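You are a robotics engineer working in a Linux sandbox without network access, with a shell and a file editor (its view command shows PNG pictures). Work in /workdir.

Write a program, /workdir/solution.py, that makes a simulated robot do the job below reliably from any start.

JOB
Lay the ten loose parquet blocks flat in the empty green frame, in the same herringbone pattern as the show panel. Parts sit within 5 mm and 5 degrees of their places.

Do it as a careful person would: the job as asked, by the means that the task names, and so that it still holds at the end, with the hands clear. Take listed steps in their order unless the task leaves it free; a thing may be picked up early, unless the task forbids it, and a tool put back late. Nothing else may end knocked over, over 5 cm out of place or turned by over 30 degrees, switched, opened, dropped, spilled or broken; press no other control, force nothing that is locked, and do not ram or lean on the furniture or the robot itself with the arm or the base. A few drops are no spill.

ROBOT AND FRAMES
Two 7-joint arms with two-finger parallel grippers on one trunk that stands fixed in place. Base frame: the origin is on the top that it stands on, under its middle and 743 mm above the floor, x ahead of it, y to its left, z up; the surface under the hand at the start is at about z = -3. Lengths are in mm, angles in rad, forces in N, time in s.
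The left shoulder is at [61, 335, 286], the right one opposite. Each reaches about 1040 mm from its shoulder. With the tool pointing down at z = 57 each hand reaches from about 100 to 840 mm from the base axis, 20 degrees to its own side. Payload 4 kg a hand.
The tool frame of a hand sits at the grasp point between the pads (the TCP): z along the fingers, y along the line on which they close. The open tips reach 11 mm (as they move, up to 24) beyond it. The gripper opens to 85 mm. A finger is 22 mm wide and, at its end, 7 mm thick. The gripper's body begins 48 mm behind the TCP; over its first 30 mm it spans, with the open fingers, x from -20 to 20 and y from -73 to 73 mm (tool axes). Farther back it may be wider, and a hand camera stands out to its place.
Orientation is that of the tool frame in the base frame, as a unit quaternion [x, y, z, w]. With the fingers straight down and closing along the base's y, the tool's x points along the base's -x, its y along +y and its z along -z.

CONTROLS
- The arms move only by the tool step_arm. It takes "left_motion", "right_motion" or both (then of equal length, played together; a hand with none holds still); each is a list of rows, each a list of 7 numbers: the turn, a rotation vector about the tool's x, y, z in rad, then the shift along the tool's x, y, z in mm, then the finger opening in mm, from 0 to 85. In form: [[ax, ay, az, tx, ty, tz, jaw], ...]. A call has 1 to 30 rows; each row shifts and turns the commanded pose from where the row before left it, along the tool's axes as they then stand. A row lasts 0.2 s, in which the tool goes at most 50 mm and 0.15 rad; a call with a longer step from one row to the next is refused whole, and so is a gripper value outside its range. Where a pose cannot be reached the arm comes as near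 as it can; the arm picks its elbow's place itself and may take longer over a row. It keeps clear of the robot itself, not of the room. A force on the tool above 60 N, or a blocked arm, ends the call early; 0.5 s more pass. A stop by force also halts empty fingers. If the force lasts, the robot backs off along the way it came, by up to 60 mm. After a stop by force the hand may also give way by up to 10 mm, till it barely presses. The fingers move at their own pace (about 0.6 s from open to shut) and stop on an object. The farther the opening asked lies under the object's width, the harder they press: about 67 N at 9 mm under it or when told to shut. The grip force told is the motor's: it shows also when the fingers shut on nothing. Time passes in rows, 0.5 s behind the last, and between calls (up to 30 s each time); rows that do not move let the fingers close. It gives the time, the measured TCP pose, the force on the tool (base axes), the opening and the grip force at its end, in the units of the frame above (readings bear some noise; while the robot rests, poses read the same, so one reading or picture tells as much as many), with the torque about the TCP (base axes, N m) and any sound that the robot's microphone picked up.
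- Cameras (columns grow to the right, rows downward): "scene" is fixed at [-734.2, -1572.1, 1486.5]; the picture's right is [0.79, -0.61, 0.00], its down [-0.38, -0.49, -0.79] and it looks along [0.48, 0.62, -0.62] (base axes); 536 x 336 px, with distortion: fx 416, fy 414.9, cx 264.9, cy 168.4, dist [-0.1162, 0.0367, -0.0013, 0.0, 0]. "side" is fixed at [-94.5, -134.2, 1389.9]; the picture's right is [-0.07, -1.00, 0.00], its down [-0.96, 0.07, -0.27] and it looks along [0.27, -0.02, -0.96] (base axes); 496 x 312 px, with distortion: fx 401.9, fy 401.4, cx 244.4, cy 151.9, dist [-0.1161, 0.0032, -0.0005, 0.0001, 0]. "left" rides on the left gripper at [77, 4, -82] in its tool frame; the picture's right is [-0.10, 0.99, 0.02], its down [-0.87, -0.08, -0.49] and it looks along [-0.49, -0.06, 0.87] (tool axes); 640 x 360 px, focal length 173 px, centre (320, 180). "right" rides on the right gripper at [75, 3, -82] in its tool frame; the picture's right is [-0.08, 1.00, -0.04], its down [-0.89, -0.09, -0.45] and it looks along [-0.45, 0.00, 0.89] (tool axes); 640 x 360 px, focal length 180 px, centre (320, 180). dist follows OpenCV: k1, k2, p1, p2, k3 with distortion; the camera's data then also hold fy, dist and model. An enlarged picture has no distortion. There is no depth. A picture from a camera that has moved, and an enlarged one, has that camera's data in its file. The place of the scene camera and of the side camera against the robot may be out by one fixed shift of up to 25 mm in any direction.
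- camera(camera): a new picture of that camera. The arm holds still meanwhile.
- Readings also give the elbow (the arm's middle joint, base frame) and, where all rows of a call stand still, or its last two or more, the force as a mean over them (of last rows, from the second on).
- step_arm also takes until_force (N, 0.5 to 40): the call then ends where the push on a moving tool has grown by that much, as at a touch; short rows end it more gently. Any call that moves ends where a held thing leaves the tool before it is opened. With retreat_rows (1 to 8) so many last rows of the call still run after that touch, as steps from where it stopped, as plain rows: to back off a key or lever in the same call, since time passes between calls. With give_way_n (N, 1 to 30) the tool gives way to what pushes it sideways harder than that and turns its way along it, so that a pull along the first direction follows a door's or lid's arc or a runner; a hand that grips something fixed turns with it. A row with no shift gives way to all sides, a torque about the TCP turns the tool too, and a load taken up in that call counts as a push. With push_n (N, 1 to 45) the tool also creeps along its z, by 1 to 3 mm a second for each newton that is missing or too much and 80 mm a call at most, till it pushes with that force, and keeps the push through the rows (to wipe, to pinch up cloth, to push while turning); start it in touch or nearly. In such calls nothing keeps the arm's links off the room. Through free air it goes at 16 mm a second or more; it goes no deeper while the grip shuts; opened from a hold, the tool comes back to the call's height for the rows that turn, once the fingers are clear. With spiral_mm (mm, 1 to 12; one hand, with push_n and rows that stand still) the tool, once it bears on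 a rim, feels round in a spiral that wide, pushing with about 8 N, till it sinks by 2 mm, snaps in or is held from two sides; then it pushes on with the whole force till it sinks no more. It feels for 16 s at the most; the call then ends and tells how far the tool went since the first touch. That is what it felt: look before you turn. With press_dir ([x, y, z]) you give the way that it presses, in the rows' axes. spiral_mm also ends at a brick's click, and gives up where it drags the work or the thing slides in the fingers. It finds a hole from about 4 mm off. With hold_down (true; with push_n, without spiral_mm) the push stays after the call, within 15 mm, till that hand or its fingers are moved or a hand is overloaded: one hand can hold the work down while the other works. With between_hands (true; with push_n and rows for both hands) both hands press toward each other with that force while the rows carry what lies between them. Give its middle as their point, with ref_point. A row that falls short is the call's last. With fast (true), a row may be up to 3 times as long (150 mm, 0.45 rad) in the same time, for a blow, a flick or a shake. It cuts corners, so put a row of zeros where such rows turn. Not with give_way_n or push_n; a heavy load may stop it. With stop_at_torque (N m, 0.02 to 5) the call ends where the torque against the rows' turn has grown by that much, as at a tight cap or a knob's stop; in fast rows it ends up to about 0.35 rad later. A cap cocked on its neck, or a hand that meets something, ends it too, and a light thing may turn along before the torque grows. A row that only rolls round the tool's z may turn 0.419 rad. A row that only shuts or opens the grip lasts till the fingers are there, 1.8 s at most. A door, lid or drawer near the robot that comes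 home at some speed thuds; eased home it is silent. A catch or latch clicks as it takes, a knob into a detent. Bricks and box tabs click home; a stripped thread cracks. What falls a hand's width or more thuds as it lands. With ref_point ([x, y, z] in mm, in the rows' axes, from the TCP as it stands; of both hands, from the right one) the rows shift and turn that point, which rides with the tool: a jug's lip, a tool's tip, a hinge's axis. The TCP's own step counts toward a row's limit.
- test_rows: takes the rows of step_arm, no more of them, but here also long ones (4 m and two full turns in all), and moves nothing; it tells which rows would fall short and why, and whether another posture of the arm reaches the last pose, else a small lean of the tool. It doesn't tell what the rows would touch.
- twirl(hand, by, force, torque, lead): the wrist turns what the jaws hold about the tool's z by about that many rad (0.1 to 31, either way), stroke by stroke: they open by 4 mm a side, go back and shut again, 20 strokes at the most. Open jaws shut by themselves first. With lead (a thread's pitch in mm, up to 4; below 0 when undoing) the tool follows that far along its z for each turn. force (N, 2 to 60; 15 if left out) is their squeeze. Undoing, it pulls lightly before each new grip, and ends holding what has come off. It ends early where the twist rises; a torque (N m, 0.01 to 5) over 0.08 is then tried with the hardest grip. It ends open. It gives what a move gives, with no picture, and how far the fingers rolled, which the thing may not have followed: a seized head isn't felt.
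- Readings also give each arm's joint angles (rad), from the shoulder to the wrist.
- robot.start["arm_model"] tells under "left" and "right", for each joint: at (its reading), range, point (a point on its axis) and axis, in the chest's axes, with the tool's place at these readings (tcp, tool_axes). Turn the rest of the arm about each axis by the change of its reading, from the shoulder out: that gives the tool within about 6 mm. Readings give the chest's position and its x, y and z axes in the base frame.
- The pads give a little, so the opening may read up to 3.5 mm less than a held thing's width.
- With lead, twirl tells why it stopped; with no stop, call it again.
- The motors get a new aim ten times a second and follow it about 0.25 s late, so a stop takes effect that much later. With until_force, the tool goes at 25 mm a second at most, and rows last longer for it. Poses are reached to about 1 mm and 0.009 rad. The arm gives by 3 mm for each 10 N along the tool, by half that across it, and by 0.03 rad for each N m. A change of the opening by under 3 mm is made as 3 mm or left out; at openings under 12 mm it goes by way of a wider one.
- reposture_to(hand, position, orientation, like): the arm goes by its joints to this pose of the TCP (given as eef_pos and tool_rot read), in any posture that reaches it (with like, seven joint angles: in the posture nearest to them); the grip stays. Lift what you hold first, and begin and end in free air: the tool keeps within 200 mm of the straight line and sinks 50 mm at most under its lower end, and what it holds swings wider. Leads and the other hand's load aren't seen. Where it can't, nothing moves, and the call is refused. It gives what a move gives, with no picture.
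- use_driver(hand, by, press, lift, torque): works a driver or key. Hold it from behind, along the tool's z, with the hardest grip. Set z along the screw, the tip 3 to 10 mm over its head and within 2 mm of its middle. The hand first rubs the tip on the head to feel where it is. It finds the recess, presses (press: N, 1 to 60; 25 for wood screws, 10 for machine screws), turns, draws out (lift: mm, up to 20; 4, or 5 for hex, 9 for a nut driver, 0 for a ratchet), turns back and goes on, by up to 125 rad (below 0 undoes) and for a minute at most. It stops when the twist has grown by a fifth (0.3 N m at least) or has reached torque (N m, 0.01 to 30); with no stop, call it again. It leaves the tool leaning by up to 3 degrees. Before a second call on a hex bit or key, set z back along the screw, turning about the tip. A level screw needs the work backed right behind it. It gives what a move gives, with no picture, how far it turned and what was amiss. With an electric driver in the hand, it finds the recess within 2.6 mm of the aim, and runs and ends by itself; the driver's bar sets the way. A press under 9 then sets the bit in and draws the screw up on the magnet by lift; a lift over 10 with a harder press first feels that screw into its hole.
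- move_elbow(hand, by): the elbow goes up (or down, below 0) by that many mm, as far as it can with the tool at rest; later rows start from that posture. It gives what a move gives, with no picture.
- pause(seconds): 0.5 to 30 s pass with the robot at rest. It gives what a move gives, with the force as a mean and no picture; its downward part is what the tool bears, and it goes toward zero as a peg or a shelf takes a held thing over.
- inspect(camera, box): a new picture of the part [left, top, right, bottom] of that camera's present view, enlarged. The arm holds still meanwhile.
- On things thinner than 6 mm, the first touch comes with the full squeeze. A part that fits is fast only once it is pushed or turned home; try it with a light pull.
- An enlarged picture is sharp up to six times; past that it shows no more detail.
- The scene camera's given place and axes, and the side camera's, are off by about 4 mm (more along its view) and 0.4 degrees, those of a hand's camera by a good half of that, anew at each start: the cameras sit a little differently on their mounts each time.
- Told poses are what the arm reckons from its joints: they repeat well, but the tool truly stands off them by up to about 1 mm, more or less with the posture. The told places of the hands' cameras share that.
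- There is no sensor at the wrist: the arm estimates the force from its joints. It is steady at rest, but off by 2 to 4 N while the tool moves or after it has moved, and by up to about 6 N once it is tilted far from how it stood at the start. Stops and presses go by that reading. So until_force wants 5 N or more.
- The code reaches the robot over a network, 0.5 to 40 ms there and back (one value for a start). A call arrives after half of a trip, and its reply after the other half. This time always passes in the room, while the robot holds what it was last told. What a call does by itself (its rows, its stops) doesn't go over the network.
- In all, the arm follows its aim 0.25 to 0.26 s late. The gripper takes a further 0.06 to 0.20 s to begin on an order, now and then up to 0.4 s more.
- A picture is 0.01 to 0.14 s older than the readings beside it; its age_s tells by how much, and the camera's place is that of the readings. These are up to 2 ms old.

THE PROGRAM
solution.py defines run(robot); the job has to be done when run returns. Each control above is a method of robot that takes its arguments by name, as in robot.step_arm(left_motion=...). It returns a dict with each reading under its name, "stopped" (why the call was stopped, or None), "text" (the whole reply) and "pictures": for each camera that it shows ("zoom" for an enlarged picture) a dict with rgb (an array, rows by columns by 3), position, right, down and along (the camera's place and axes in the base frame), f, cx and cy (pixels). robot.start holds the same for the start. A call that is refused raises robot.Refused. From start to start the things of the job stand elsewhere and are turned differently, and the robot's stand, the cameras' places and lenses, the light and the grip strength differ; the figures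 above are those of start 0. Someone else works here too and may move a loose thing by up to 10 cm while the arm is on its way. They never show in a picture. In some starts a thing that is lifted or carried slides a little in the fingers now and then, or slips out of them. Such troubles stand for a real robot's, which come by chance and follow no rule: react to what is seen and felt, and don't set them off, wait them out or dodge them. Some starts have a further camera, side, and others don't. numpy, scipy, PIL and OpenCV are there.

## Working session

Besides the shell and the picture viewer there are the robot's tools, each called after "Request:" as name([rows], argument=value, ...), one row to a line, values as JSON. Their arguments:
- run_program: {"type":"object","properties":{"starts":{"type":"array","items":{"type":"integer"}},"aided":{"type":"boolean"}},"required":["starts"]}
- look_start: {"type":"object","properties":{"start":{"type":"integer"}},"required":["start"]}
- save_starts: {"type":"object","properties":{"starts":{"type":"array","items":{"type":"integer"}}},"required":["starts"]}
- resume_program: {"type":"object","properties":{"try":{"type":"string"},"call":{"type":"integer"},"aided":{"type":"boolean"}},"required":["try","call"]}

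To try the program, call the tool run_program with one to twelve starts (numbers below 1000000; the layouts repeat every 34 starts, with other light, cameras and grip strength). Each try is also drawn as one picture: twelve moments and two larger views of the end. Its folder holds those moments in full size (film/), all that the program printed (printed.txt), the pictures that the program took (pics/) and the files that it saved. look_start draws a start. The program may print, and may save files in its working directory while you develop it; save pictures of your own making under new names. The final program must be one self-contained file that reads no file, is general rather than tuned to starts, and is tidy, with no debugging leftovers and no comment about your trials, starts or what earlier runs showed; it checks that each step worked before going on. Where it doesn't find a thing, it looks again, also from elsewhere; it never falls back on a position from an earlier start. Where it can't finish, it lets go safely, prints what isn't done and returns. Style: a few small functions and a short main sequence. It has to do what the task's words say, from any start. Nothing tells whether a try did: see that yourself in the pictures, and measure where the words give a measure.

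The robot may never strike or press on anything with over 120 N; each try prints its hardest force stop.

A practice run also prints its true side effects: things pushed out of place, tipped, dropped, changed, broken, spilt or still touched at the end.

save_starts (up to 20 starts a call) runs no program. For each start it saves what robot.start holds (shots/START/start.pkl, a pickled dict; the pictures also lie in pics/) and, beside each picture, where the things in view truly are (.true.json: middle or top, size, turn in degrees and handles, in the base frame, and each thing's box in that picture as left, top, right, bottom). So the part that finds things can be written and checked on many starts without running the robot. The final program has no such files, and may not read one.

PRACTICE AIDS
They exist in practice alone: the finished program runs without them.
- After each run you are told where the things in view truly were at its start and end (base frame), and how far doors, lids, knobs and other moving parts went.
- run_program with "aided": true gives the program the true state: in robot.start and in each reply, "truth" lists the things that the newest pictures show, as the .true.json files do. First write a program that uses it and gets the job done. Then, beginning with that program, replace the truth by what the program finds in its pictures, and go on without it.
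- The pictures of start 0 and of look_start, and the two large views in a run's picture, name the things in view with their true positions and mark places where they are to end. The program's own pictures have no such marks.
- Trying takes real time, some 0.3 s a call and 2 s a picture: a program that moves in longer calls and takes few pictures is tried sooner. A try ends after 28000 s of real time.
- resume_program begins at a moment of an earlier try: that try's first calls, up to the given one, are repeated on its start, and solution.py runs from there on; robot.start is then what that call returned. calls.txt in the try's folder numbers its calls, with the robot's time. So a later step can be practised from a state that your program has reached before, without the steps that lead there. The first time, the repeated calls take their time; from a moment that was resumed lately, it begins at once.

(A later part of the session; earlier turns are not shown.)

Request:
run_program(starts=[102008,102045,102080,102115,102150,102185,102221,102256,102291,102326,102362])

```text
start 102008: the program ran to its end; ended at 455 s after 295 calls; force stops 0; side effects: none; picture: runs/027_start102008/film.png
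truly, at the start (base frame, mm): long smoked oak block middle [348.0, -77.0, 11.0], turned -97.0 degrees; long oak block middle [554.0, -41.0, 11.0], turned 4.0 degrees; long oak block middle [276.0, 508.0, 11.0], turned -76.0 degrees; short smoked oak block middle [186.0, -212.0, 11.0], turned 62.0 degrees; long oak block middle [361.0, 477.0, 11.0], turned -89.0 degrees; square smoked oak block middle [76.0, 117.0, 11.0], turned 163.0 degrees; square smoked oak block middle [435.0, -240.0, 11.0], turned -150.0 degrees; short smoked oak block middle [271.0, -74.0, 11.0], turned -87.0 degrees; long oak block middle [487.0, 483.0, 11.0], turned -6.0 degrees; long smoked oak block middle [163.0, 530.0, 11.0], turned -43.0 degrees; parquet frame middle [296.0, 201.0, 13.0], turned -89.0 degrees; show panel middle [631.0, 206.0, 138.0], turned -89.0 degrees; wax carton middle [651.0, 802.0, 68.0], turned 3.0 degrees
truly, at the end (base frame, mm): long smoked oak block middle [319.0, 331.0, 24.0], turned 1.0 degrees; long oak block middle [268.0, 228.0, 24.0], turned 91.0 degrees; long oak block middle [320.0, 178.0, 24.0], turned -89.0 degrees; short smoked oak block middle [245.0, 125.0, 24.0], turned 1.0 degrees; long oak block middle [216.0, 278.0, 24.0], turned 91.0 degrees; square smoked oak block middle [370.0, 230.0, 24.0], turned -179.0 degrees; square smoked oak block middle [218.0, 176.0, 24.0], turned 1.0 degrees; short smoked oak block middle [344.0, 281.0, 24.0], turned 1.0 degrees; long oak block middle [374.0, 127.0, 24.0], turned -89.0 degrees; long smoked oak block middle [271.0, 73.0, 24.0], turned -179.0 degrees
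All ten blocks are laid as the panel shows.

start 102045: the program ran to its end; ended at 537 s after 325 calls; force stops 0; side effects: none; picture: runs/027_start102045/film.png
truly, at the start (base frame, mm): long smoked oak block middle [352.0, -276.0, 6.0], turned -154.0 degrees; long oak block middle [333.0, 343.0, 6.0], turned 75.0 degrees; long oak block middle [84.0, 121.0, 6.0], turned -86.0 degrees; short smoked oak block middle [499.0, -175.0, 6.0], turned 99.0 degrees; long oak block middle [490.0, 372.0, 6.0], turned -152.0 degrees; square smoked oak block middle [632.0, -233.0, 6.0], turned -91.0 degrees; square smoked oak block middle [171.0, -364.0, 6.0], turned -96.0 degrees; short smoked oak block middle [106.0, -59.0, 6.0], turned -84.0 degrees; long oak block middle [518.0, -364.0, 6.0], turned 11.0 degrees; long smoked oak block middle [206.0, 366.0, 6.0], turned 99.0 degrees; show panel middle [668.0, 44.0, 134.0], turned -87.0 degrees; parquet frame middle [357.0, 35.0, 8.0], turned -82.0 degrees; glide carton middle [700.0, -521.0, 25.0], turned -34.0 degrees
truly, at the end (base frame, mm): long smoked oak block middle [362.0, 153.0, 18.0], turned -172.0 degrees; long oak block middle [434.0, -22.0, 18.0], turned 98.0 degrees; long oak block middle [277.0, 94.0, 18.0], turned -82.0 degrees; short smoked oak block middle [392.0, 112.0, 18.0], turned -172.0 degrees; long oak block middle [381.0, 17.0, 18.0], turned -81.0 degrees; square smoked oak block middle [290.0, 3.0, 18.0], turned 8.0 degrees; square smoked oak block middle [419.0, 69.0, 18.0], turned 8.0 degrees; short smoked oak block middle [320.0, -39.0, 18.0], turned 8.0 degrees; long oak block middle [329.0, 56.0, 18.0], turned 98.0 degrees; long smoked oak block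 middle [349.0, -82.0, 18.0], turned -172.0 degrees; parquet frame middle [356.0, 35.0, 8.0], turned -82.0 degrees; show panel middle [668.0, 44.0, 134.0], turned -87.0 degrees
Looking again: a block slipped out of the right hand
All ten blocks are laid as the panel shows.

start 102080: the program ran to its end; ended at 556 s after 337 calls; force stops 0; side effects: none; picture: runs/027_start102080/film.png
truly, at the start (base frame, mm): long smoked oak block middle [554.0, -133.0, 10.0], turned -45.0 degrees; long oak block middle [723.0, -264.0, 10.0], turned -12.0 degrees; long oak block middle [361.0, 239.0, 10.0], turned 21.0 degrees; short smoked oak block middle [128.0, 42.0, 10.0], turned -80.0 degrees; long oak block middle [222.0, 109.0, 10.0], turned -54.0 degrees; square smoked oak block middle [392.0, -529.0, 10.0], turned -3.0 degrees; square smoked oak block middle [460.0, -588.0, 10.0], turned -85.0 degrees; short smoked oak block middle [578.0, -331.0, 10.0], turned 150.0 degrees; long oak block middle [684.0, -440.0, 10.0], turned 125.0 degrees; long smoked oak block middle [68.0, -162.0, 10.0], turned 83.0 degrees; show panel middle [608.0, 61.0, 143.0], turned -51.0 degrees; parquet frame middle [349.0, -152.0, 13.0], turned -51.0 degrees
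truly, at the end (base frame, mm): long smoked oak block middle [409.0, -265.0, 23.0], turned -140.0 degrees; long oak block middle [382.0, -155.0, 23.0], turned -51.0 degrees; long oak block middle [242.0, -141.0, 23.0], turned -51.0 degrees; short smoked oak block middle [356.0, -241.0, 23.0], turned -141.0 degrees; long oak block middle [312.0, -148.0, 23.0], turned -51.0 degrees; square smoked oak block middle [390.0, -83.0, 23.0], turned 39.0 degrees; square smoked oak block middle [305.0, -219.0, 23.0], turned -141.0 degrees; short smoked oak block middle [340.0, -60.0, 23.0], turned -141.0 degrees; long oak block middle [454.0, -161.0, 23.0], turned 130.0 degrees; long smoked oak block middle [288.0, -38.0, 23.0], turned 39.0 degrees; show panel middle [608.0, 61.0, 143.0], turned -51.0 degrees
Looking again: a block is not where it was
All ten blocks are laid as the panel shows.

start 102115: the program ran to its end; ended at 435 s after 291 calls; force stops 0; side effects: none; picture: runs/027_start102115/film.png
truly, at the start (base frame, mm): long smoked oak block middle [83.0, 140.0, 5.0], turned -81.0 degrees; long oak block middle [251.0, 395.0, 5.0], turned -78.0 degrees; long oak block middle [378.0, -424.0, 5.0], turned -139.0 degrees; short smoked oak block middle [84.0, -195.0, 5.0], turned -64.0 degrees; long oak block middle [619.0, -285.0, 5.0], turned -97.0 degrees; square smoked oak block middle [187.0, -323.0, 5.0], turned 138.0 degrees; square smoked oak block middle [511.0, -171.0, 5.0], turned 144.0 degrees; short smoked oak block middle [331.0, -214.0, 5.0], turned -83.0 degrees; long oak block middle [473.0, 240.0, 5.0], turned -99.0 degrees; long smoked oak block middle [356.0, 451.0, 5.0], turned -164.0 degrees; show panel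 middle [652.0, 103.0, 132.0], turned -83.0 degrees; parquet frame middle [312.0, 44.0, 7.0], turned -84.0 degrees; glide carton middle [701.0, -503.0, 41.0], turned -54.0 degrees
truly, at the end (base frame, mm): long smoked oak block middle [322.0, 168.0, 17.0], turned -174.0 degrees; long oak block middle [337.0, 25.0, 17.0], turned 96.0 degrees; long oak block middle [284.0, 67.0, 17.0], turned -84.0 degrees; short smoked oak block middle [271.0, -31.0, 17.0], turned 6.0 degrees; long oak block middle [231.0, 110.0, 17.0], turned -84.0 degrees; square smoked oak block middle [381.0, 78.0, 17.0], turned -174.0 degrees; square smoked oak block middle [241.0, 14.0, 17.0], turned -174.0 degrees; short smoked oak block middle [352.0, 123.0, 17.0], turned 6.0 degrees; long oak block middle [391.0, -19.0, 17.0], turned -84.0 degrees; long smoked oak block middle [300.0, -77.0, 17.0], turned -174.0 degrees
All ten blocks are laid as the panel shows.

start 102150: the program ran to its end; ended at 468 s after 299 calls; force stops 0; side effects: none; picture: runs/027_start102150/film.png
truly, at the start (base frame, mm): long smoked oak block middle [231.0, -256.0, 8.0], turned 124.0 degrees; long oak block middle [517.0, 497.0, 8.0], turned -109.0 degrees; long oak block middle [333.0, -53.0, 8.0], turned -92.0 degrees; short smoked oak block middle [158.0, -83.0, 8.0], turned 94.0 degrees; long oak block middle [215.0, 512.0, 8.0], turned 174.0 degrees; square smoked oak block middle [-23.0, -129.0, 8.0], turned 46.0 degrees; square smoked oak block middle [456.0, 55.0, 8.0], turned 88.0 degrees; short smoked oak block middle [79.0, 461.0, 8.0], turned -139.0 degrees; long oak block middle [490.0, -70.0, 8.0], turned -37.0 degrees; long smoked oak block middle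 [416.0, 580.0, 8.0], turned 90.0 degrees; wax carton middle [667.0, 798.0, 54.0], turned -89.0 degrees; glide carton middle [604.0, -366.0, 25.0], turned -136.0 degrees; show panel middle [610.0, 205.0, 127.0], turned -93.0 degrees
truly, at the end (base frame, mm): long smoked oak block middle [243.0, 95.0, 21.0], turned 177.0 degrees; long oak block middle [298.0, 196.0, 21.0], turned -93.0 degrees; long oak block middle [201.0, 301.0, 21.0], turned -93.0 degrees; short smoked oak block middle [329.0, 296.0, 21.0], turned -3.0 degrees; long oak block middle [348.0, 142.0, 21.0], turned 87.0 degrees; square smoked oak block middle [351.0, 244.0, 21.0], turned 177.0 degrees; square smoked oak block middle [197.0, 199.0, 21.0], turned -3.0 degrees; short smoked oak block middle [220.0, 148.0, 21.0], turned 177.0 degrees; long oak block middle [249.0, 248.0, 21.0], turned 87.0 degrees; long smoked oak block middle [307.0, 347.0, 21.0], turned -3.0 degrees
All ten blocks are laid as the panel shows.

start 102185: the program ran to its end; ended at 480 s after 305 calls; force stops 0; side effects: none; picture: runs/027_start102185/film.png
truly, at the start (base frame, mm): long smoked oak block middle [427.0, 2.0, 11.0], turned -83.0 degrees; long oak block middle [69.0, 531.0, 11.0], turned 140.0 degrees; long oak block middle [251.0, 505.0, 11.0], turned -92.0 degrees; short smoked oak block middle [579.0, 500.0, 11.0], turned -178.0 degrees; long oak block middle [346.0, 502.0, 11.0], turned -110.0 degrees; square smoked oak block middle [29.0, 119.0, 11.0], turned 1.0 degrees; square smoked oak block middle [102.0, -127.0, 11.0], turned 90.0 degrees; short smoked oak block middle [397.0, -176.0, 11.0], turned -34.0 degrees; long oak block middle [319.0, -54.0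, 11.0], turned 68.0 degrees; long smoked oak block middle [234.0, -255.0, 11.0], turned 45.0 degrees; show panel middle [596.0, 206.0, 143.0], turned -94.0 degrees; parquet frame middle [262.0, 232.0, 13.0], turned -94.0 degrees
truly, at the end (base frame, mm): long smoked oak block middle [226.0, 105.0, 24.0], turned -5.0 degrees; long oak block middle [333.0, 149.0, 24.0], turned -94.0 degrees; long oak block middle [285.0, 206.0, 24.0], turned 86.0 degrees; short smoked oak block middle [204.0, 160.0, 24.0], turned -4.0 degrees; long oak block middle [190.0, 316.0, 24.0], turned -94.0 degrees; square smoked oak block middle [182.0, 213.0, 24.0], turned -4.0 degrees; square smoked oak block middle [340.0, 254.0, 24.0], turned 176.0 degrees; short smoked oak block middle [320.0, 307.0, 24.0], turned -4.0 degrees; long oak block middle [237.0, 261.0, 24.0], turned 86.0 degrees; long smoked oak block middle [297.0, 360.0, 24.0], turned -4.0 degrees
All ten blocks are laid as the panel shows.

start 102221: the program ran to its end; ended at 469 s after 298 calls; force stops 0; side effects: none; picture: runs/027_start102221/film.png
truly, at the start (base frame, mm): long smoked oak block middle [497.0, 473.0, 6.0], turned -146.0 degrees; long oak block middle [120.0, -139.0, 6.0], turned -38.0 degrees; long oak block middle [334.0, -171.0, 6.0], turned 30.0 degrees; short smoked oak block middle [283.0, 468.0, 6.0], turned -78.0 degrees; long oak block middle [240.0, -79.0, 6.0], turned -53.0 degrees; square smoked oak block middle [-61.0, 94.0, 6.0], turned -24.0 degrees; square smoked oak block middle [410.0, 37.0, 6.0], turned 174.0 degrees; short smoked oak block middle [102.0, 74.0, 6.0], turned -99.0 degrees; long oak block middle [757.0, 335.0, 6.0], turned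 150.0 degrees; long smoked oak block middle [595.0, 389.0, 6.0], turned -144.0 degrees; show panel middle [623.0, 36.0, 133.0], turned -131.0 degrees; parquet frame middle [355.0, 224.0, 8.0], turned -131.0 degrees
truly, at the end (base frame, mm): long smoked oak block middle [250.0, 145.0, 19.0], turned 139.0 degrees; long oak block middle [358.0, 190.0, 19.0], turned 49.0 degrees; long oak block middle [348.0, 335.0, 19.0], turned 49.0 degrees; short smoked oak block middle [265.0, 202.0, 19.0], turned -41.0 degrees; long oak block middle [352.0, 263.0, 19.0], turned -131.0 degrees; square smoked oak block middle [432.0, 194.0, 19.0], turned 139.0 degrees; square smoked oak block middle [280.0, 258.0, 19.0], turned 139.0 degrees; short smoked oak block middle [445.0, 251.0, 19.0], turned -41.0 degrees; long oak block middle [363.0, 117.0, 19.0], turned 48.0 degrees; long smoked oak block middle [461.0, 305.0, 19.0], turned -41.0 degrees
All ten blocks are laid as the panel shows.

start 102256: the program ran to its end; ended at 809 s after 467 calls; force stops 0; side effects: none; picture: runs/027_start102256/film.png
truly, at the start (base frame, mm): long smoked oak block middle [475.0, -233.0, 2.0], turned -34.0 degrees; long oak block middle [324.0, -268.0, 2.0], turned -55.0 degrees; long oak block middle [213.0, 326.0, 2.0], turned -167.0 degrees; short smoked oak block middle [164.0, -233.0, 2.0], turned 91.0 degrees; long oak block middle [412.0, 237.0, 2.0], turned 164.0 degrees; square smoked oak block middle [254.0, -387.0, 2.0], turned 158.0 degrees; square smoked oak block middle [459.0, -109.0, 2.0], turned -160.0 degrees; short smoked oak block middle [-26.0, 268.0, 2.0], turned 89.0 degrees; long oak block middle [378.0, -407.0, 2.0], turned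 173.0 degrees; long smoked oak block middle [396.0, 416.0, 2.0], turned -91.0 degrees; show panel middle [616.0, 52.0, 131.0], turned -89.0 degrees; parquet frame middle [282.0, 45.0, 3.0], turned -89.0 degrees; glide carton middle [634.0, -504.0, 20.0], turned -67.0 degrees
truly, at the end (base frame, mm): long smoked oak block middle [302.0, 161.0, 13.0], turned 1.0 degrees; long oak block middle [210.0, 113.0, 13.0], turned -89.0 degrees; long oak block middle [304.0, 24.0, 13.0], turned 92.0 degrees; short smoked oak block middle [325.0, 116.0, 13.0], turned 1.0 degrees; long oak block middle [352.0, -22.0, 13.0], turned 91.0 degrees; square smoked oak block middle [212.0, 22.0, 13.0], turned -179.0 degrees; square smoked oak block middle [349.0, 71.0, 13.0], turned -178.0 degrees; short smoked oak block middle [236.0, -24.0, 13.0], turned 1.0 degrees; long oak block middle [257.0, 69.0, 13.0], turned -89.0 degrees; long smoked oak block middle [260.0, -71.0, 13.0], turned -179.0 degrees; show panel middle [616.0, 52.0, 131.0], turned -89.0 degrees; parquet frame middle [282.0, 45.0, 3.0], turned -89.0 degrees
Looking again: a block slipped out of the right hand
Looking again: a block is not where it was
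Looking again: a block slipped out of the left hand
Looking again: a block slipped out of the left hand
All ten blocks are laid as the panel shows.

start 102291: the program ran to its end; ended at 566 s after 344 calls; force stops 0; side effects: none; picture: runs/027_start102291/film.png
truly, at the start (base frame, mm): long smoked oak block middle [464.0, -427.0, 6.0], turned -158.0 degrees; long oak block middle [213.0, 302.0, 6.0], turned -55.0 degrees; long oak block middle [89.0, 153.0, 6.0], turned 82.0 degrees; short smoked oak block middle [178.0, -269.0, 6.0], turned 92.0 degrees; long oak block middle [619.0, -199.0, 6.0], turned 145.0 degrees; square smoked oak block middle [227.0, -394.0, 6.0], turned 149.0 degrees; square smoked oak block middle [95.0, -106.0, 6.0], turned 77.0 degrees; short smoked oak block middle [402.0, -211.0, 6.0], turned -78.0 degrees; long oak block middle [487.0, 279.0, 6.0], turned 6.0 degrees; long smoked oak block middle [343.0, 363.0, 6.0], turned -84.0 degrees; show panel middle [593.0, 74.0, 126.0], turned -80.0 degrees; parquet frame middle [323.0, 36.0, 8.0], turned -85.0 degrees
truly, at the end (base frame, mm): long smoked oak block middle [335.0, 158.0, 18.0], turned 5.0 degrees; long oak block middle [295.0, 59.0, 18.0], turned -85.0 degrees; long oak block middle [347.0, 17.0, 18.0], turned 95.0 degrees; short smoked oak block middle [281.0, -37.0, 18.0], turned 5.0 degrees; long oak block middle [244.0, 102.0, 18.0], turned -85.0 degrees; square smoked oak block middle [253.0, 7.0, 18.0], turned -175.0 degrees; square smoked oak block middle [390.0, 69.0, 18.0], turned -175.0 degrees; short smoked oak block middle [362.0, 114.0, 18.0], turned 5.0 degrees; long oak block middle [399.0, -28.0, 18.0], turned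 -84.0 degrees; long smoked oak block middle [309.0, -82.0, 18.0], turned -175.0 degrees; parquet frame middle [323.0, 37.0, 8.0], turned -85.0 degrees; show panel middle [593.0, 74.0, 126.0], turned -80.0 degrees
Looking again: a block slipped out of the right hand
All ten blocks are laid as the panel shows.

start 102326: the program ran to its end; ended at 737 s after 432 calls; force stops 0; side effects: none; picture: runs/027_start102326/film.png
truly, at the start (base frame, mm): long smoked oak block middle [352.0, -320.0, 1.0], turned -56.0 degrees; long oak block middle [514.0, -262.0, 1.0], turned 85.0 degrees; long oak block middle [300.0, 360.0, 1.0], turned -28.0 degrees; short smoked oak block middle [161.0, -256.0, 1.0], turned 149.0 degrees; long oak block middle [347.0, 204.0, 1.0], turned -129.0 degrees; square smoked oak block middle [232.0, -448.0, 1.0], turned 30.0 degrees; square smoked oak block middle [488.0, -480.0, 1.0], turned -114.0 degrees; short smoked oak block middle [152.0, 192.0, 1.0], turned -17.0 degrees; long oak block middle [475.0, 277.0, 1.0], turned -84.0 degrees; long smoked oak block middle [595.0, -415.0, 1.0], turned 4.0 degrees; show panel middle [669.0, -57.0, 131.0], turned -84.0 degrees; parquet frame middle [339.0, -52.0, 3.0], turned -87.0 degrees
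truly, at the end (base frame, mm): long smoked oak block middle [320.0, -168.0, 13.0], turned 3.0 degrees; long oak block middle [313.0, -28.0, 13.0], turned 93.0 degrees; long oak block middle [411.0, -117.0, 13.0], turned -87.0 degrees; short smoked oak block middle [295.0, -122.0, 13.0], turned -177.0 degrees; long oak block middle [265.0, 16.0, 13.0], turned -87.0 degrees; square smoked oak block middle [407.0, -23.0, 13.0], turned -177.0 degrees; square smoked oak block middle [269.0, -77.0, 13.0], turned 3.0 degrees; short smoked oak block middle [382.0, 22.0, 13.0], turned 3.0 degrees; long oak block middle [362.0, -72.0, 13.0], turned -87.0 degrees; long smoked oak block middle [356.0, 67.0, 13.0], turned 3.0 degrees
Looking again: a block slipped out of the right hand
Looking again: a block slipped out of the right hand
All ten blocks are laid as the panel shows.

start 102362: the program ran to its end; ended at 454 s after 293 calls; force stops 0; side effects: none; picture: runs/027_start102362/film.png
truly, at the start (base frame, mm): long smoked oak block middle [481.0, 154.0, 10.0], turned 76.0 degrees; long oak block middle [196.0, 8.0, 10.0], turned 105.0 degrees; long oak block middle [258.0, 536.0, 10.0], turned -137.0 degrees; short smoked oak block middle [406.0, 509.0, 10.0], turned -8.0 degrees; long oak block middle [500.0, 348.0, 10.0], turned 87.0 degrees; square smoked oak block middle [55.0, 178.0, 10.0], turned -138.0 degrees; square smoked oak block middle [263.0, -180.0, 10.0], turned 89.0 degrees; short smoked oak block middle [488.0, -63.0, 10.0], turned -151.0 degrees; long oak block middle [122.0, 538.0, 10.0], turned -99.0 degrees; long smoked oak block middle [401.0, -21.0, 10.0], turned 63.0 degrees; parquet frame middle [328.0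, 260.0, 12.0], turned -96.0 degrees; show panel middle [661.0, 223.0, 136.0], turned -96.0 degrees; wax carton middle [751.0, 764.0, 62.0], turned -120.0 degrees
truly, at the end (base frame, mm): long smoked oak block middle [291.0, 147.0, 22.0], turned -6.0 degrees; long oak block middle [266.0, 339.0, 22.0], turned -96.0 degrees; long oak block middle [348.0, 237.0, 22.0], turned 84.0 degrees; short smoked oak block middle [273.0, 198.0, 22.0], turned -6.0 degrees; long oak block middle [306.0, 288.0, 22.0], turned 84.0 degrees; square smoked oak block middle [255.0, 247.0, 22.0], turned 174.0 degrees; square smoked oak block middle [399.0, 278.0, 22.0], turned 174.0 degrees; short smoked oak block middle [382.0, 327.0, 22.0], turned 174.0 degrees; long oak block middle [390.0, 185.0, 22.0], turned -96.0 degrees; long smoked oak block middle [364.0, 375.0, 22.0], turned -6.0 degrees
All ten blocks are laid as the panel shows.
```

Request:
run_program(starts=[102397,102432,102467,102502,102537,102572,102607,102642,102677,102712,102747])

```text
start 102397: the program ran to its end; ended at 457 s after 294 calls; force stops 0; side effects: none; picture: runs/028_start102397/film.png
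truly, at the start (base frame, mm): long smoked oak block middle [40.0, 183.0, 9.0], turned 71.0 degrees; long oak block middle [309.0, -137.0, 9.0], turned -175.0 degrees; long oak block middle [349.0, 419.0, 9.0], turned -71.0 degrees; short smoked oak block middle [100.0, -193.0, 9.0], turned -25.0 degrees; long oak block middle [306.0, -360.0, 9.0], turned -46.0 degrees; square smoked oak block middle [252.0, -237.0, 9.0], turned 7.0 degrees; square smoked oak block middle [510.0, -314.0, 9.0], turned 9.0 degrees; short smoked oak block middle [517.0, 424.0, 9.0], turned -43.0 degrees; long oak block middle [211.0, 443.0, 9.0], turned 83.0 degrees; long smoked oak block middle [476.0, -205.0, 9.0], turned 15.0 degrees; show panel middle [632.0, 127.0, 140.0], turned -90.0 degrees; parquet frame middle [331.0, 107.0, 11.0], turned -86.0 degrees
truly, at the end (base frame, mm): long smoked oak block middle [314.0, -14.0, 21.0], turned 4.0 degrees; long oak block middle [254.0, 175.0, 21.0], turned -86.0 degrees; long oak block middle [355.0, 87.0, 21.0], turned -86.0 degrees; short smoked oak block middle [287.0, 34.0, 21.0], turned 4.0 degrees; long oak block middle [304.0, 131.0, 21.0], turned 94.0 degrees; square smoked oak block middle [400.0, 138.0, 21.0], turned 4.0 degrees; square smoked oak block middle [260.0, 80.0, 21.0], turned 4.0 degrees; short smoked oak block middle [373.0, 184.0, 21.0], turned 4.0 degrees; long oak block middle [407.0, 40.0, 21.0], turned 94.0 degrees; long smoked oak block middle [347.0, 230.0, 21.0], turned 4.0 degrees; parquet frame middle [331.0, 107.0, 11.0], turned -86.0 degrees; show panel middle [632.0, 127.0, 140.0], turned -90.0 degrees
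All ten blocks are laid as the panel shows.

start 102432: the program ran to its end; ended at 498 s after 317 calls; force stops 0; side effects: none; picture: runs/028_start102432/film.png
truly, at the start (base frame, mm): long smoked oak block middle [826.0, 5.0, 2.0], turned 74.0 degrees; long oak block middle [33.0, -101.0, 2.0], turned 4.0 degrees; long oak block middle [373.0, -206.0, 2.0], turned 1.0 degrees; short smoked oak block middle [788.0, -338.0, 2.0], turned 59.0 degrees; long oak block middle [684.0, -295.0, 2.0], turned 93.0 degrees; square smoked oak block middle [722.0, -63.0, 2.0], turned -40.0 degrees; square smoked oak block middle [582.0, 134.0, 2.0], turned 85.0 degrees; short smoked oak block middle [730.0, 67.0, 2.0], turned -53.0 degrees; long oak block middle [180.0, 222.0, 2.0], turned 8.0 degrees; long smoked oak block middle [142.0, 50.0, 2.0], turned -9.0 degrees; show panel middle [460.0, 291.0, 121.0], turned -3.0 degrees; parquet frame middle [457.0, -40.0, 4.0], turned -5.0 degrees
truly, at the end (base frame, mm): long smoked oak block middle [579.0, -77.0, 14.0], turned 85.0 degrees; long oak block middle [535.0, 26.0, 14.0], turned -5.0 degrees; long oak block middle [428.0, -64.0, 14.0], turned -5.0 degrees; short smoked oak block middle [386.0, 16.0, 14.0], turned 85.0 degrees; long oak block middle [375.0, -108.0, 14.0], turned 175.0 degrees; square smoked oak block middle [437.0, 35.0, 14.0], turned -95.0 degrees; square smoked oak block middle [473.0, -117.0, 14.0], turned 85.0 degrees; short smoked oak block middle [524.0, -97.0, 14.0], turned -95.0 degrees; long oak block middle [482.0, -19.0, 14.0], turned -5.0 degrees; long smoked oak block middle [334.0, -4.0, 14.0], turned -95.0 degrees; parquet frame middle [457.0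, -40.0, 4.0], turned -5.0 degrees
All ten blocks are laid as the panel shows.

start 102467: the program ran to its end; ended at 561 s after 345 calls; force stops 0; side effects: none; picture: runs/028_start102467/film.png
truly, at the start (base frame, mm): long smoked oak block middle [170.0, 448.0, 2.0], turned -28.0 degrees; long oak block middle [477.0, -4.0, 2.0], turned 95.0 degrees; long oak block middle [421.0, -167.0, 2.0], turned 180.0 degrees; short smoked oak block middle [217.0, -154.0, 2.0], turned -94.0 degrees; long oak block middle [306.0, 404.0, 2.0], turned -90.0 degrees; square smoked oak block middle [356.0, -361.0, 2.0], turned 130.0 degrees; square smoked oak block middle [525.0, -273.0, 2.0], turned 56.0 degrees; short smoked oak block middle [98.0, -183.0, 2.0], turned -70.0 degrees; long oak block middle [518.0, 392.0, 2.0], turned -13.0 degrees; long smoked oak block middle [56.0, 186.0, 2.0], turned 130.0 degrees; parquet frame middle [296.0, 94.0, 4.0], turned -83.0 degrees; show panel middle [628.0, 132.0, 129.0], turned -83.0 degrees; wax carton middle [590.0, 727.0, 49.0], turned -79.0 degrees
truly, at the end (base frame, mm): long smoked oak block middle [285.0, -29.0, 14.0], turned 7.0 degrees; long oak block middle [375.0, 30.0, 14.0], turned 97.0 degrees; long oak block middle [214.0, 158.0, 14.0], turned 97.0 degrees; short smoked oak block middle [334.0, 173.0, 14.0], turned -173.0 degrees; long oak block middle [267.0, 116.0, 14.0], turned -83.0 degrees; square smoked oak block middle [365.0, 128.0, 14.0], turned -173.0 degrees; square smoked oak block middle [225.0, 62.0, 14.0], turned 7.0 degrees; short smoked oak block middle [255.0, 18.0, 14.0], turned 7.0 degrees; long oak block middle [321.0, 74.0, 14.0], turned -83.0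 degrees; long smoked oak block middle [306.0, 218.0, 14.0], turned -173.0 degrees
Looking again: a block is not where it was
All ten blocks are laid as the panel shows.

start 102502: the program ran to its end; ended at 941 s after 529 calls; force stops 0; side effects: none; picture: runs/028_start102502/film.png
truly, at the start (base frame, mm): long smoked oak block middle [542.0, 289.0, 6.0], turned -46.0 degrees; long oak block middle [532.0, -355.0, 6.0], turned 115.0 degrees; long oak block middle [373.0, 257.0, 6.0], turned -70.0 degrees; short smoked oak block middle [398.0, -268.0, 6.0], turned 114.0 degrees; long oak block middle [185.0, 277.0, 6.0], turned -101.0 degrees; square smoked oak block middle [14.0, -113.0, 6.0], turned -155.0 degrees; square smoked oak block middle [466.0, -153.0, 6.0], turned 110.0 degrees; short smoked oak block middle [243.0, -279.0, 6.0], turned 53.0 degrees; long oak block middle [315.0, -458.0, 6.0], turned 143.0 degrees; long smoked oak block middle [480.0, 85.0, 6.0], turned -79.0 degrees; show panel middle [643.0, -19.0, 126.0], turned -87.0 degrees; parquet frame middle [304.0, -12.0, 8.0], turned -89.0 degrees; wax carton middle [599.0, 582.0, 58.0], turned -101.0 degrees
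truly, at the end (base frame, mm): long smoked oak block middle [326.0, 107.0, 18.0], turned -179.0 degrees; long oak block middle [279.0, 13.0, 18.0], turned -89.0 degrees; long oak block middle [231.0, 59.0, 18.0], turned -89.0 degrees; short smoked oak block middle [349.0, 61.0, 18.0], turned -179.0 degrees; long oak block middle [376.0, -81.0, 18.0], turned -89.0 degrees; square smoked oak block middle [375.0, 14.0, 18.0], turned -179.0 degrees; square smoked oak block middle [233.0, -35.0, 18.0], turned -179.0 degrees; short smoked oak block middle [257.0, -82.0, 18.0], turned 1.0 degrees; long oak block middle [326.0, -33.0, 18.0], turned -89.0 degrees; long smoked oak block middle [281.0, -129.0, 18.0], turned -179.0 degrees; parquet frame middle [304.0, -12.0, 8.0], turned -89.0 degrees; show panel middle [643.0, -19.0, 126.0], turned -87.0 degrees
Looking again: a block slipped out of the left hand
Looking again: a block slipped out of the right hand
Looking again: a block slipped out of the left hand
Looking again: a block slipped out of the left hand
Looking again: a block is not where it was
Looking again: something is in the way of a block
All ten blocks are laid as the panel shows.

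start 102537: the program ran to its end; ended at 881 s after 564 calls; force stops 0; side effects: none; picture: runs/028_start102537/film.png
truly, at the start (base frame, mm): long smoked oak block middle [231.0, 36.0, 4.0], turned 101.0 degrees; long oak block middle [278.0, -509.0, 4.0], turned -1.0 degrees; long oak block middle [113.0, 1.0, 4.0], turned 65.0 degrees; short smoked oak block middle [409.0, -508.0, 4.0], turned 98.0 degrees; long oak block middle [369.0, -16.0, 4.0], turned -69.0 degrees; square smoked oak block middle [526.0, -538.0, 4.0], turned 153.0 degrees; square smoked oak block middle [133.0, -693.0, 4.0], turned 120.0 degrees; short smoked oak block middle [64.0, -575.0, 4.0], turned 40.0 degrees; long oak block middle [422.0, -673.0, 4.0], turned -88.0 degrees; long smoked oak block middle [582.0, 17.0, 4.0], turned -120.0 degrees; show panel middle [603.0, -299.0, 128.0], turned -80.0 degrees; parquet frame middle [315.0, -283.0, 6.0], turned -90.0 degrees; glide carton middle [678.0, -879.0, 22.0], turned -101.0 degrees
truly, at the end (base frame, mm): long smoked oak block middle [292.0, -399.0, 16.0], turned -180.0 degrees; long oak block middle [290.0, -258.0, 16.0], turned 90.0 degrees; long oak block middle [385.0, -351.0, 16.0], turned 90.0 degrees; short smoked oak block middle [360.0, -211.0, 16.0], turned -180.0 degrees; long oak block middle [244.0, -212.0, 16.0], turned -90.0 degrees; square smoked oak block middle [383.0, -257.0, 16.0], turned -180.0 degrees; square smoked oak block middle [244.0, -305.0, 16.0], turned -180.0 degrees; short smoked oak block middle [268.0, -351.0, 16.0], turned -180.0 degrees; long oak block middle [337.0, -304.0, 16.0], turned -90.0 degrees; long smoked oak block middle [337.0, -165.0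, 16.0], turned -180.0 degrees
Looking again: something is in the way of a block
Looking again: a block slipped out of the right hand
Looking again: a block slipped out of the right hand
Looking again: a block slipped out of the left hand
All ten blocks are laid as the panel shows.

start 102572: the program ran to its end; ended at 462 s after 300 calls; force stops 0; side effects: none; picture: runs/028_start102572/film.png
truly, at the start (base frame, mm): long smoked oak block middle [207.0, -72.0, 1.0], turned 51.0 degrees; long oak block middle [376.0, -138.0, 1.0], turned -13.0 degrees; long oak block middle [450.0, 474.0, 1.0], turned -137.0 degrees; short smoked oak block middle [321.0, 543.0, 1.0], turned -133.0 degrees; long oak block middle [505.0, 409.0, 1.0], turned -134.0 degrees; square smoked oak block middle [-14.0, 131.0, 1.0], turned -167.0 degrees; square smoked oak block middle [242.0, -269.0, 1.0], turned -134.0 degrees; short smoked oak block middle [181.0, 18.0, 1.0], turned -129.0 degrees; long oak block middle [734.0, 259.0, 1.0], turned -57.0 degrees; long smoked oak block middle [102.0, -114.0, 1.0], turned 110.0 degrees; show panel middle [574.0, 56.0, 125.0], turned -134.0 degrees; parquet frame middle [353.0, 191.0, 3.0], turned -129.0 degrees
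truly, at the end (base frame, mm): long smoked oak block middle [448.0, 270.0, 13.0], turned 141.0 degrees; long oak block middle [349.0, 227.0, 13.0], turned -129.0 degrees; long oak block middle [357.0, 160.0, 13.0], turned -129.0 degrees; short smoked oak block middle [272.0, 167.0, 13.0], turned 141.0 degrees; long oak block middle [342.0, 293.0, 13.0], turned -129.0 degrees; square smoked oak block middle [283.0, 219.0, 13.0], turned 141.0 degrees; square smoked oak block middle [425.0, 167.0, 13.0], turned -39.0 degrees; short smoked oak block middle [435.0, 219.0, 13.0], turned 141.0 degrees; long oak block middle [366.0, 92.0, 13.0], turned -129.0 degrees; long smoked oak block middle [261.0, 114.0, 13.0], turned 141.0 degrees; show panel middle [574.0, 56.0, 125.0], turned -134.0 degrees
All ten blocks are laid as the panel shows.

start 102607: the program ran to its end; ended at 979 s after 557 calls; force stops 0; side effects: none; picture: runs/028_start102607/film.png
truly, at the start (base frame, mm): long smoked oak block middle [369.0, -295.0, 5.0], turned -102.0 degrees; long oak block middle [170.0, 357.0, 5.0], turned 78.0 degrees; long oak block middle [468.0, 90.0, 5.0], turned 97.0 degrees; short smoked oak block middle [38.0, -189.0, 5.0], turned -50.0 degrees; long oak block middle [316.0, 300.0, 5.0], turned -116.0 degrees; square smoked oak block middle [207.0, -257.0, 5.0], turned -49.0 degrees; square smoked oak block middle [430.0, -356.0, 5.0], turned 4.0 degrees; short smoked oak block middle [277.0, -425.0, 5.0], turned 111.0 degrees; long oak block middle [557.0, 248.0, 5.0], turned -179.0 degrees; long smoked oak block middle [535.0, -325.0, 5.0], turned -99.0 degrees; show panel middle [626.0, -23.0, 138.0], turned -91.0 degrees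; parquet frame middle [291.0, -16.0, 7.0], turned -91.0 degrees
truly, at the end (base frame, mm): long smoked oak block middle [319.0, 111.0, 18.0], turned -1.0 degrees; long oak block middle [315.0, -40.0, 18.0], turned -91.0 degrees; long oak block middle [366.0, -92.0, 18.0], turned 89.0 degrees; short smoked oak block middle [343.0, 61.0, 18.0], turned -1.0 degrees; long oak block middle [216.0, 62.0, 18.0], turned -91.0 degrees; square smoked oak block middle [366.0, 10.0, 18.0], turned -1.0 degrees; square smoked oak block middle [214.0, -38.0, 18.0], turned -1.0 degrees; short smoked oak block middle [238.0, -89.0, 18.0], turned 179.0 degrees; long oak block middle [265.0, 11.0, 18.0], turned -91.0 degrees; long smoked oak block middle [263.0, -140.0, 18.0], turned -1.0 degrees; show panel middle [626.0, -23.0, 138.0], turned -91.0 degrees; parquet frame middle [291.0, -16.0, 7.0], turned -91.0 degrees
Looking again: a block slipped out of the right hand
Looking again: a block slipped out of the left hand
Looking again: a block slipped out of the right hand
Looking again: the right arm was stopped: stopped (right hand): the held thing left the tool; the commanded pose is now the measured one
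Looking again: a block slipped out of the right hand
Looking again: a block does not lie flat in the frame
All ten blocks are laid as the panel shows.

start 102642: the program ran to its end; ended at 765 s after 447 calls; force stops 0; side effects: none; picture: runs/028_start102642/film.png
truly, at the start (base frame, mm): long smoked oak block middle [711.0, -114.0, 5.0], turned -169.0 degrees; long oak block middle [142.0, -202.0, 5.0], turned 116.0 degrees; long oak block middle [713.0, 199.0, 5.0], turned -116.0 degrees; short smoked oak block middle [351.0, -185.0, 5.0], turned -19.0 degrees; long oak block middle [149.0, -68.0, 5.0], turned -170.0 degrees; square smoked oak block middle [31.0, 103.0, 5.0], turned -107.0 degrees; square smoked oak block middle [235.0, -179.0, 5.0], turned -179.0 degrees; short smoked oak block middle [676.0, -306.0, 5.0], turned -82.0 degrees; long oak block middle [199.0, 75.0, 5.0], turned 8.0 degrees; long smoked oak block middle [744.0, 42.0, 5.0], turned -3.0 degrees; show panel middle [426.0, -353.0, 133.0], turned 175.0 degrees; parquet frame middle [453.0, -19.0, 7.0], turned 175.0 degrees
truly, at the end (base frame, mm): long smoked oak block middle [574.0, -52.0, 17.0], turned -95.0 degrees; long oak block middle [375.0, -86.0, 17.0], turned -4.0 degrees; long oak block middle [481.0, 4.0, 17.0], turned 175.0 degrees; short smoked oak block middle [524.0, -74.0, 17.0], turned -95.0 degrees; long oak block middle [429.0, -40.0, 17.0], turned 175.0 degrees; square smoked oak block middle [474.0, -92.0, 17.0], turned -95.0 degrees; square smoked oak block middle [436.0, 56.0, 17.0], turned 85.0 degrees; short smoked oak block middle [386.0, 36.0, 17.0], turned -95.0 degrees; long oak block middle [533.0, 48.0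, 17.0], turned -5.0 degrees; long smoked oak block middle [336.0, 15.0, 17.0], turned -95.0 degrees; show panel middle [426.0, -353.0, 133.0], turned 175.0 degrees; parquet frame middle [453.0, -19.0, 7.0], turned 175.0 degrees
Looking again: a block slipped out of the right hand
Looking again: a block slipped out of the right hand
Looking again: a block slipped out of the left hand
All ten blocks are laid as the panel shows.

start 102677: the program ran to its end; ended at 841 s after 482 calls; force stops 0; side effects: none; picture: runs/028_start102677/film.png
truly, at the start (base frame, mm): long smoked oak block middle [407.0, -12.0, 10.0], turned -114.0 degrees; long oak block middle [300.0, -12.0, 10.0], turned -96.0 degrees; long oak block middle [313.0, -599.0, 10.0], turned 80.0 degrees; short smoked oak block middle [132.0, -595.0, 10.0], turned -79.0 degrees; long oak block middle [467.0, -731.0, 10.0], turned 177.0 degrees; square smoked oak block middle [169.0, -367.0, 10.0], turned -68.0 degrees; square smoked oak block middle [506.0, -556.0, 10.0], turned -10.0 degrees; short smoked oak block middle [604.0, -504.0, 10.0], turned -50.0 degrees; long oak block middle [537.0, 118.0, 10.0], turned -145.0 degrees; long smoked oak block middle [69.0, -95.0, 10.0], turned 16.0 degrees; show panel middle [614.0, -229.0, 126.0], turned -70.0 degrees; parquet frame middle [345.0, -266.0, 12.0], turned -85.0 degrees
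truly, at the end (base frame, mm): long smoked oak block middle [357.0, -145.0, 21.0], turned -175.0 degrees; long oak block middle [318.0, -243.0, 21.0], turned -85.0 degrees; long oak block middle [267.0, -201.0, 21.0], turned 95.0 degrees; short smoked oak block middle [303.0, -338.0, 21.0], turned 5.0 degrees; long oak block middle [369.0, -285.0, 21.0], turned 95.0 degrees; square smoked oak block middle [411.0, -234.0, 21.0], turned 5.0 degrees; square smoked oak block middle [276.0, -294.0, 21.0], turned -175.0 degrees; short smoked oak block middle [384.0, -190.0, 21.0], turned 5.0 degrees; long oak block middle [421.0, -328.0, 21.0], turned 95.0 degrees; long smoked oak block middle [331.0, -382.0, 21.0], turned 5.0 degrees
Looking again: a block slipped out of the right hand
Looking again: a block slipped out of the right hand
Looking again: a block slipped out of the right hand
All ten blocks are laid as the panel shows.

start 102712: the program ran to its end; ended at 738 s after 449 calls; force stops 0; side effects: none; picture: runs/028_start102712/film.png
truly, at the start (base frame, mm): long smoked oak block middle [35.0, 208.0, 5.0], turned 169.0 degrees; long oak block middle [421.0, -235.0, 5.0], turned 106.0 degrees; long oak block middle [216.0, 300.0, 5.0], turned -70.0 degrees; short smoked oak block middle [255.0, -217.0, 5.0], turned 142.0 degrees; long oak block middle [341.0, 326.0, 5.0], turned -94.0 degrees; square smoked oak block middle [263.0, -335.0, 5.0], turned -87.0 degrees; square smoked oak block middle [183.0, -385.0, 5.0], turned -33.0 degrees; short smoked oak block middle [150.0, -216.0, 5.0], turned -136.0 degrees; long oak block middle [444.0, 364.0, 5.0], turned -86.0 degrees; long smoked oak block middle [543.0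, -250.0, 5.0], turned -97.0 degrees; parquet frame middle [318.0, 30.0, 7.0], turned -87.0 degrees; show panel middle [612.0, 55.0, 126.0], turned -99.0 degrees; wax carton middle [648.0, 645.0, 57.0], turned 70.0 degrees
truly, at the end (base frame, mm): long smoked oak block middle [299.0, -98.0, 18.0], turned -176.0 degrees; long oak block middle [290.0, 56.0, 18.0], turned 93.0 degrees; long oak block middle [236.0, 104.0, 18.0], turned -87.0 degrees; short smoked oak block middle [365.0, 112.0, 18.0], turned -177.0 degrees; long oak block middle [344.0, 8.0, 18.0], turned -87.0 degrees; square smoked oak block middle [242.0, 2.0, 18.0], turned 3.0 degrees; square smoked oak block middle [392.0, 63.0, 18.0], turned -177.0 degrees; short smoked oak block middle [271.0, -47.0, 18.0], turned -177.0 degrees; long oak block middle [399.0, -40.0, 18.0], turned -86.0 degrees; long smoked oak block middle [337.0, 161.0, 18.0], turned 3.0 degrees; parquet frame middle [318.0, 30.0, 7.0], turned -87.0 degrees
Looking again: a block slipped out of the right hand
Looking again: a block slipped out of the left hand
Looking again: a block slipped out of the left hand
Looking again: a block slipped out of the right hand
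Looking again: the right arm was stopped: stopped (right hand): the held thing left the tool; the commanded pose is now the measured one
All ten blocks are laid as the panel shows.

start 102747: the program ran to its end; ended at 840 s after 498 calls; force stops 0; side effects: none; picture: runs/028_start102747/film.png
truly, at the start (base frame, mm): long smoked oak block middle [145.0, -64.0, 9.0], turned 115.0 degrees; long oak block middle [537.0, 575.0, 9.0], turned -75.0 degrees; long oak block middle [203.0, 577.0, 9.0], turned -72.0 degrees; short smoked oak block middle [212.0, 24.0, 9.0], turned -94.0 degrees; long oak block middle [493.0, -88.0, 9.0], turned -21.0 degrees; square smoked oak block middle [240.0, -77.0, 9.0], turned -178.0 degrees; square smoked oak block middle [40.0, 127.0, 9.0], turned 87.0 degrees; short smoked oak block middle [331.0, 27.0, 9.0], turned -92.0 degrees; long oak block middle [478.0, 359.0, 9.0], turned -82.0 degrees; long smoked oak block middle [341.0, 628.0, 9.0], turned -121.0 degrees; parquet frame middle [305.0, 280.0, 11.0], turned -90.0 degrees; show panel middle [634.0, 260.0, 126.0], turned -92.0 degrees; wax carton middle [668.0, 877.0, 61.0], turned -86.0 degrees
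truly, at the end (base frame, mm): long smoked oak block middle [279.0, 154.0, 22.0], turned 180.0 degrees; long oak block middle [278.0, 307.0, 22.0], turned 90.0 degrees; long oak block middle [329.0, 257.0, 22.0], turned 91.0 degrees; short smoked oak block middle [254.0, 206.0, 22.0], turned 0.0 degrees; long oak block middle [228.0, 357.0, 22.0], turned -90.0 degrees; square smoked oak block middle [381.0, 308.0, 22.0], turned -180.0 degrees; square smoked oak block middle [228.0, 256.0, 22.0], turned 0.0 degrees; short smoked oak block middle [354.0, 358.0, 22.0], turned 0.0 degrees; long oak block middle [380.0, 207.0, 22.0], turned -89.0 degrees; long smoked oak block middle [330.0, 408.0, 22.0], turned -180.0 degrees
Looking again: a block slipped out of the left hand
Looking again: a block slipped out of the right hand
Looking again: something is in the way of a block
Looking again: a block is not where it was
All ten blocks are laid as the panel shows.
```

```bash
cd /workdir && cat > m027.txt <<'E'
102008 319 331 1 268 228 91 320 178 -89 245 125 1 216 278 91 370 230 -179 218 176 1 344 281 1 374 127 -89 271 73 -179
102045 362 153 -172 434 -22 98 277 94 -82 392 112 -172 381 17 -81 290 3 8 419 69 8 320 -39 8 329 56 98 349 -82 -172
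102080 409 -265 -140 382 -155 -51 242 -141 -51 356 -241 -141 312 -148 -51 390 -83 39 305 -219 -141 340 -60 -141 454 -161 130 288 -38 39
102115 322 168 -174 337 25 96 284 67 -84 271 -31 6 231 110 -84 381 78 -174 241 14 -174 352 123 6 391 -19 -84 300 -77 -174
102150 243 95 177 298 196 -93 201 301 -93 329 296 -3 348 142 87 351 244 177 197 199 -3 220 148 177 249 248 87 307 347 -3
102185 226 105 -5 333 149 -94 285 206 86 204 160 -4 190 316 -94 182 213 -4 340 254 176 320 307 -4 237 261 86 297 360 -4
102221 250 145 139 358 190 49 348 335 49 265 202 -41 352 263 -131 432 194 139 280 258 139 445 251 -41 363 117 48 461 305 -41
102256 302 161 1 210 113 -89 304 24 92 325 116 1 352 -22 91 212 22 -179 349 71 -178 236 -24 1 257 69 -89 260 -71 -179
102291 335 158 5 295 59 -85 347 17 95 281 -37 5 244 102 -85 253 7 -175 390 69 -175 362 114 5 399 -28 -84 309 -82 -175
102326 320 -168 3 313 -28 93 411 -117 -87 295 -122 -177 265 16 -87 407 -23 -177 269 -77 3 382 22 3 362 -72 -87 356 67 3
102362 291 147 -6 266 339 -96 348 237 84 273 198 -6 306 288 84 255 247 174 399 278 174 382 327 174 390 185 -96 364 375 -6
E
```

```text
(no output)
```

Request:
save_starts(starts=[102008,102045,102080,102115,102150,102185,102221,102256,102291,102326,102362])

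```text
shots/102008: start.pkl, pics/000_scene.true.json, pics/000_right.true.json, pics/000_left.true.json, pics/000_side.true.json
shots/102045: start.pkl, pics/000_scene.true.json, pics/000_right.true.json, pics/000_left.true.json, pics/000_side.true.json
shots/102080: start.pkl, pics/000_scene.true.json, pics/000_right.true.json, pics/000_left.true.json, pics/000_side.true.json
shots/102115: start.pkl, pics/000_scene.true.json, pics/000_right.true.json, pics/000_left.true.json, pics/000_side.true.json
shots/102150: start.pkl, pics/000_scene.true.json, pics/000_right.true.json, pics/000_left.true.json, pics/000_side.true.json
shots/102185: start.pkl, pics/000_scene.true.json, pics/000_right.true.json, pics/000_left.true.json, pics/000_side.true.json
shots/102221: start.pkl, pics/000_scene.true.json, pics/000_right.true.json, pics/000_left.true.json, pics/000_side.true.json
shots/102256: start.pkl, pics/000_scene.true.json, pics/000_right.true.json, pics/000_left.true.json, pics/000_side.true.json
shots/102291: start.pkl, pics/000_scene.true.json, pics/000_right.true.json, pics/000_left.true.json, pics/000_side.true.json
shots/102326: start.pkl, pics/000_scene.true.json, pics/000_right.true.json, pics/000_left.true.json, pics/000_side.true.json
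shots/102362: start.pkl, pics/000_scene.true.json, pics/000_right.true.json, pics/000_left.true.json, pics/000_side.true.json
```

Request:
save_starts(starts=[102397,102432,102467,102502,102537,102572,102607,102642,102677,102712,102747])

```text
shots/102397: start.pkl, pics/000_scene.true.json, pics/000_right.true.json, pics/000_left.true.json, pics/000_side.true.json
shots/102432: start.pkl, pics/000_scene.true.json, pics/000_right.true.json, pics/000_left.true.json, pics/000_side.true.json
shots/102467: start.pkl, pics/000_scene.true.json, pics/000_right.true.json, pics/000_left.true.json, pics/000_side.true.json
shots/102502: start.pkl, pics/000_scene.true.json, pics/000_right.true.json, pics/000_left.true.json, pics/000_side.true.json
shots/102537: start.pkl, pics/000_scene.true.json, pics/000_right.true.json, pics/000_left.true.json, pics/000_side.true.json
shots/102572: start.pkl, pics/000_scene.true.json, pics/000_right.true.json, pics/000_left.true.json, pics/000_side.true.json
shots/102607: start.pkl, pics/000_scene.true.json, pics/000_right.true.json, pics/000_left.true.json, pics/000_side.true.json
shots/102642: start.pkl, pics/000_scene.true.json, pics/000_right.true.json, pics/000_left.true.json, pics/000_side.true.json
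shots/102677: start.pkl, pics/000_scene.true.json, pics/000_right.true.json, pics/000_left.true.json, pics/000_side.true.json
shots/102712: start.pkl, pics/000_scene.true.json, pics/000_right.true.json, pics/000_left.true.json, pics/000_side.true.json
shots/102747: start.pkl, pics/000_scene.true.json, pics/000_right.true.json, pics/000_left.true.json, pics/000_side.true.json
```

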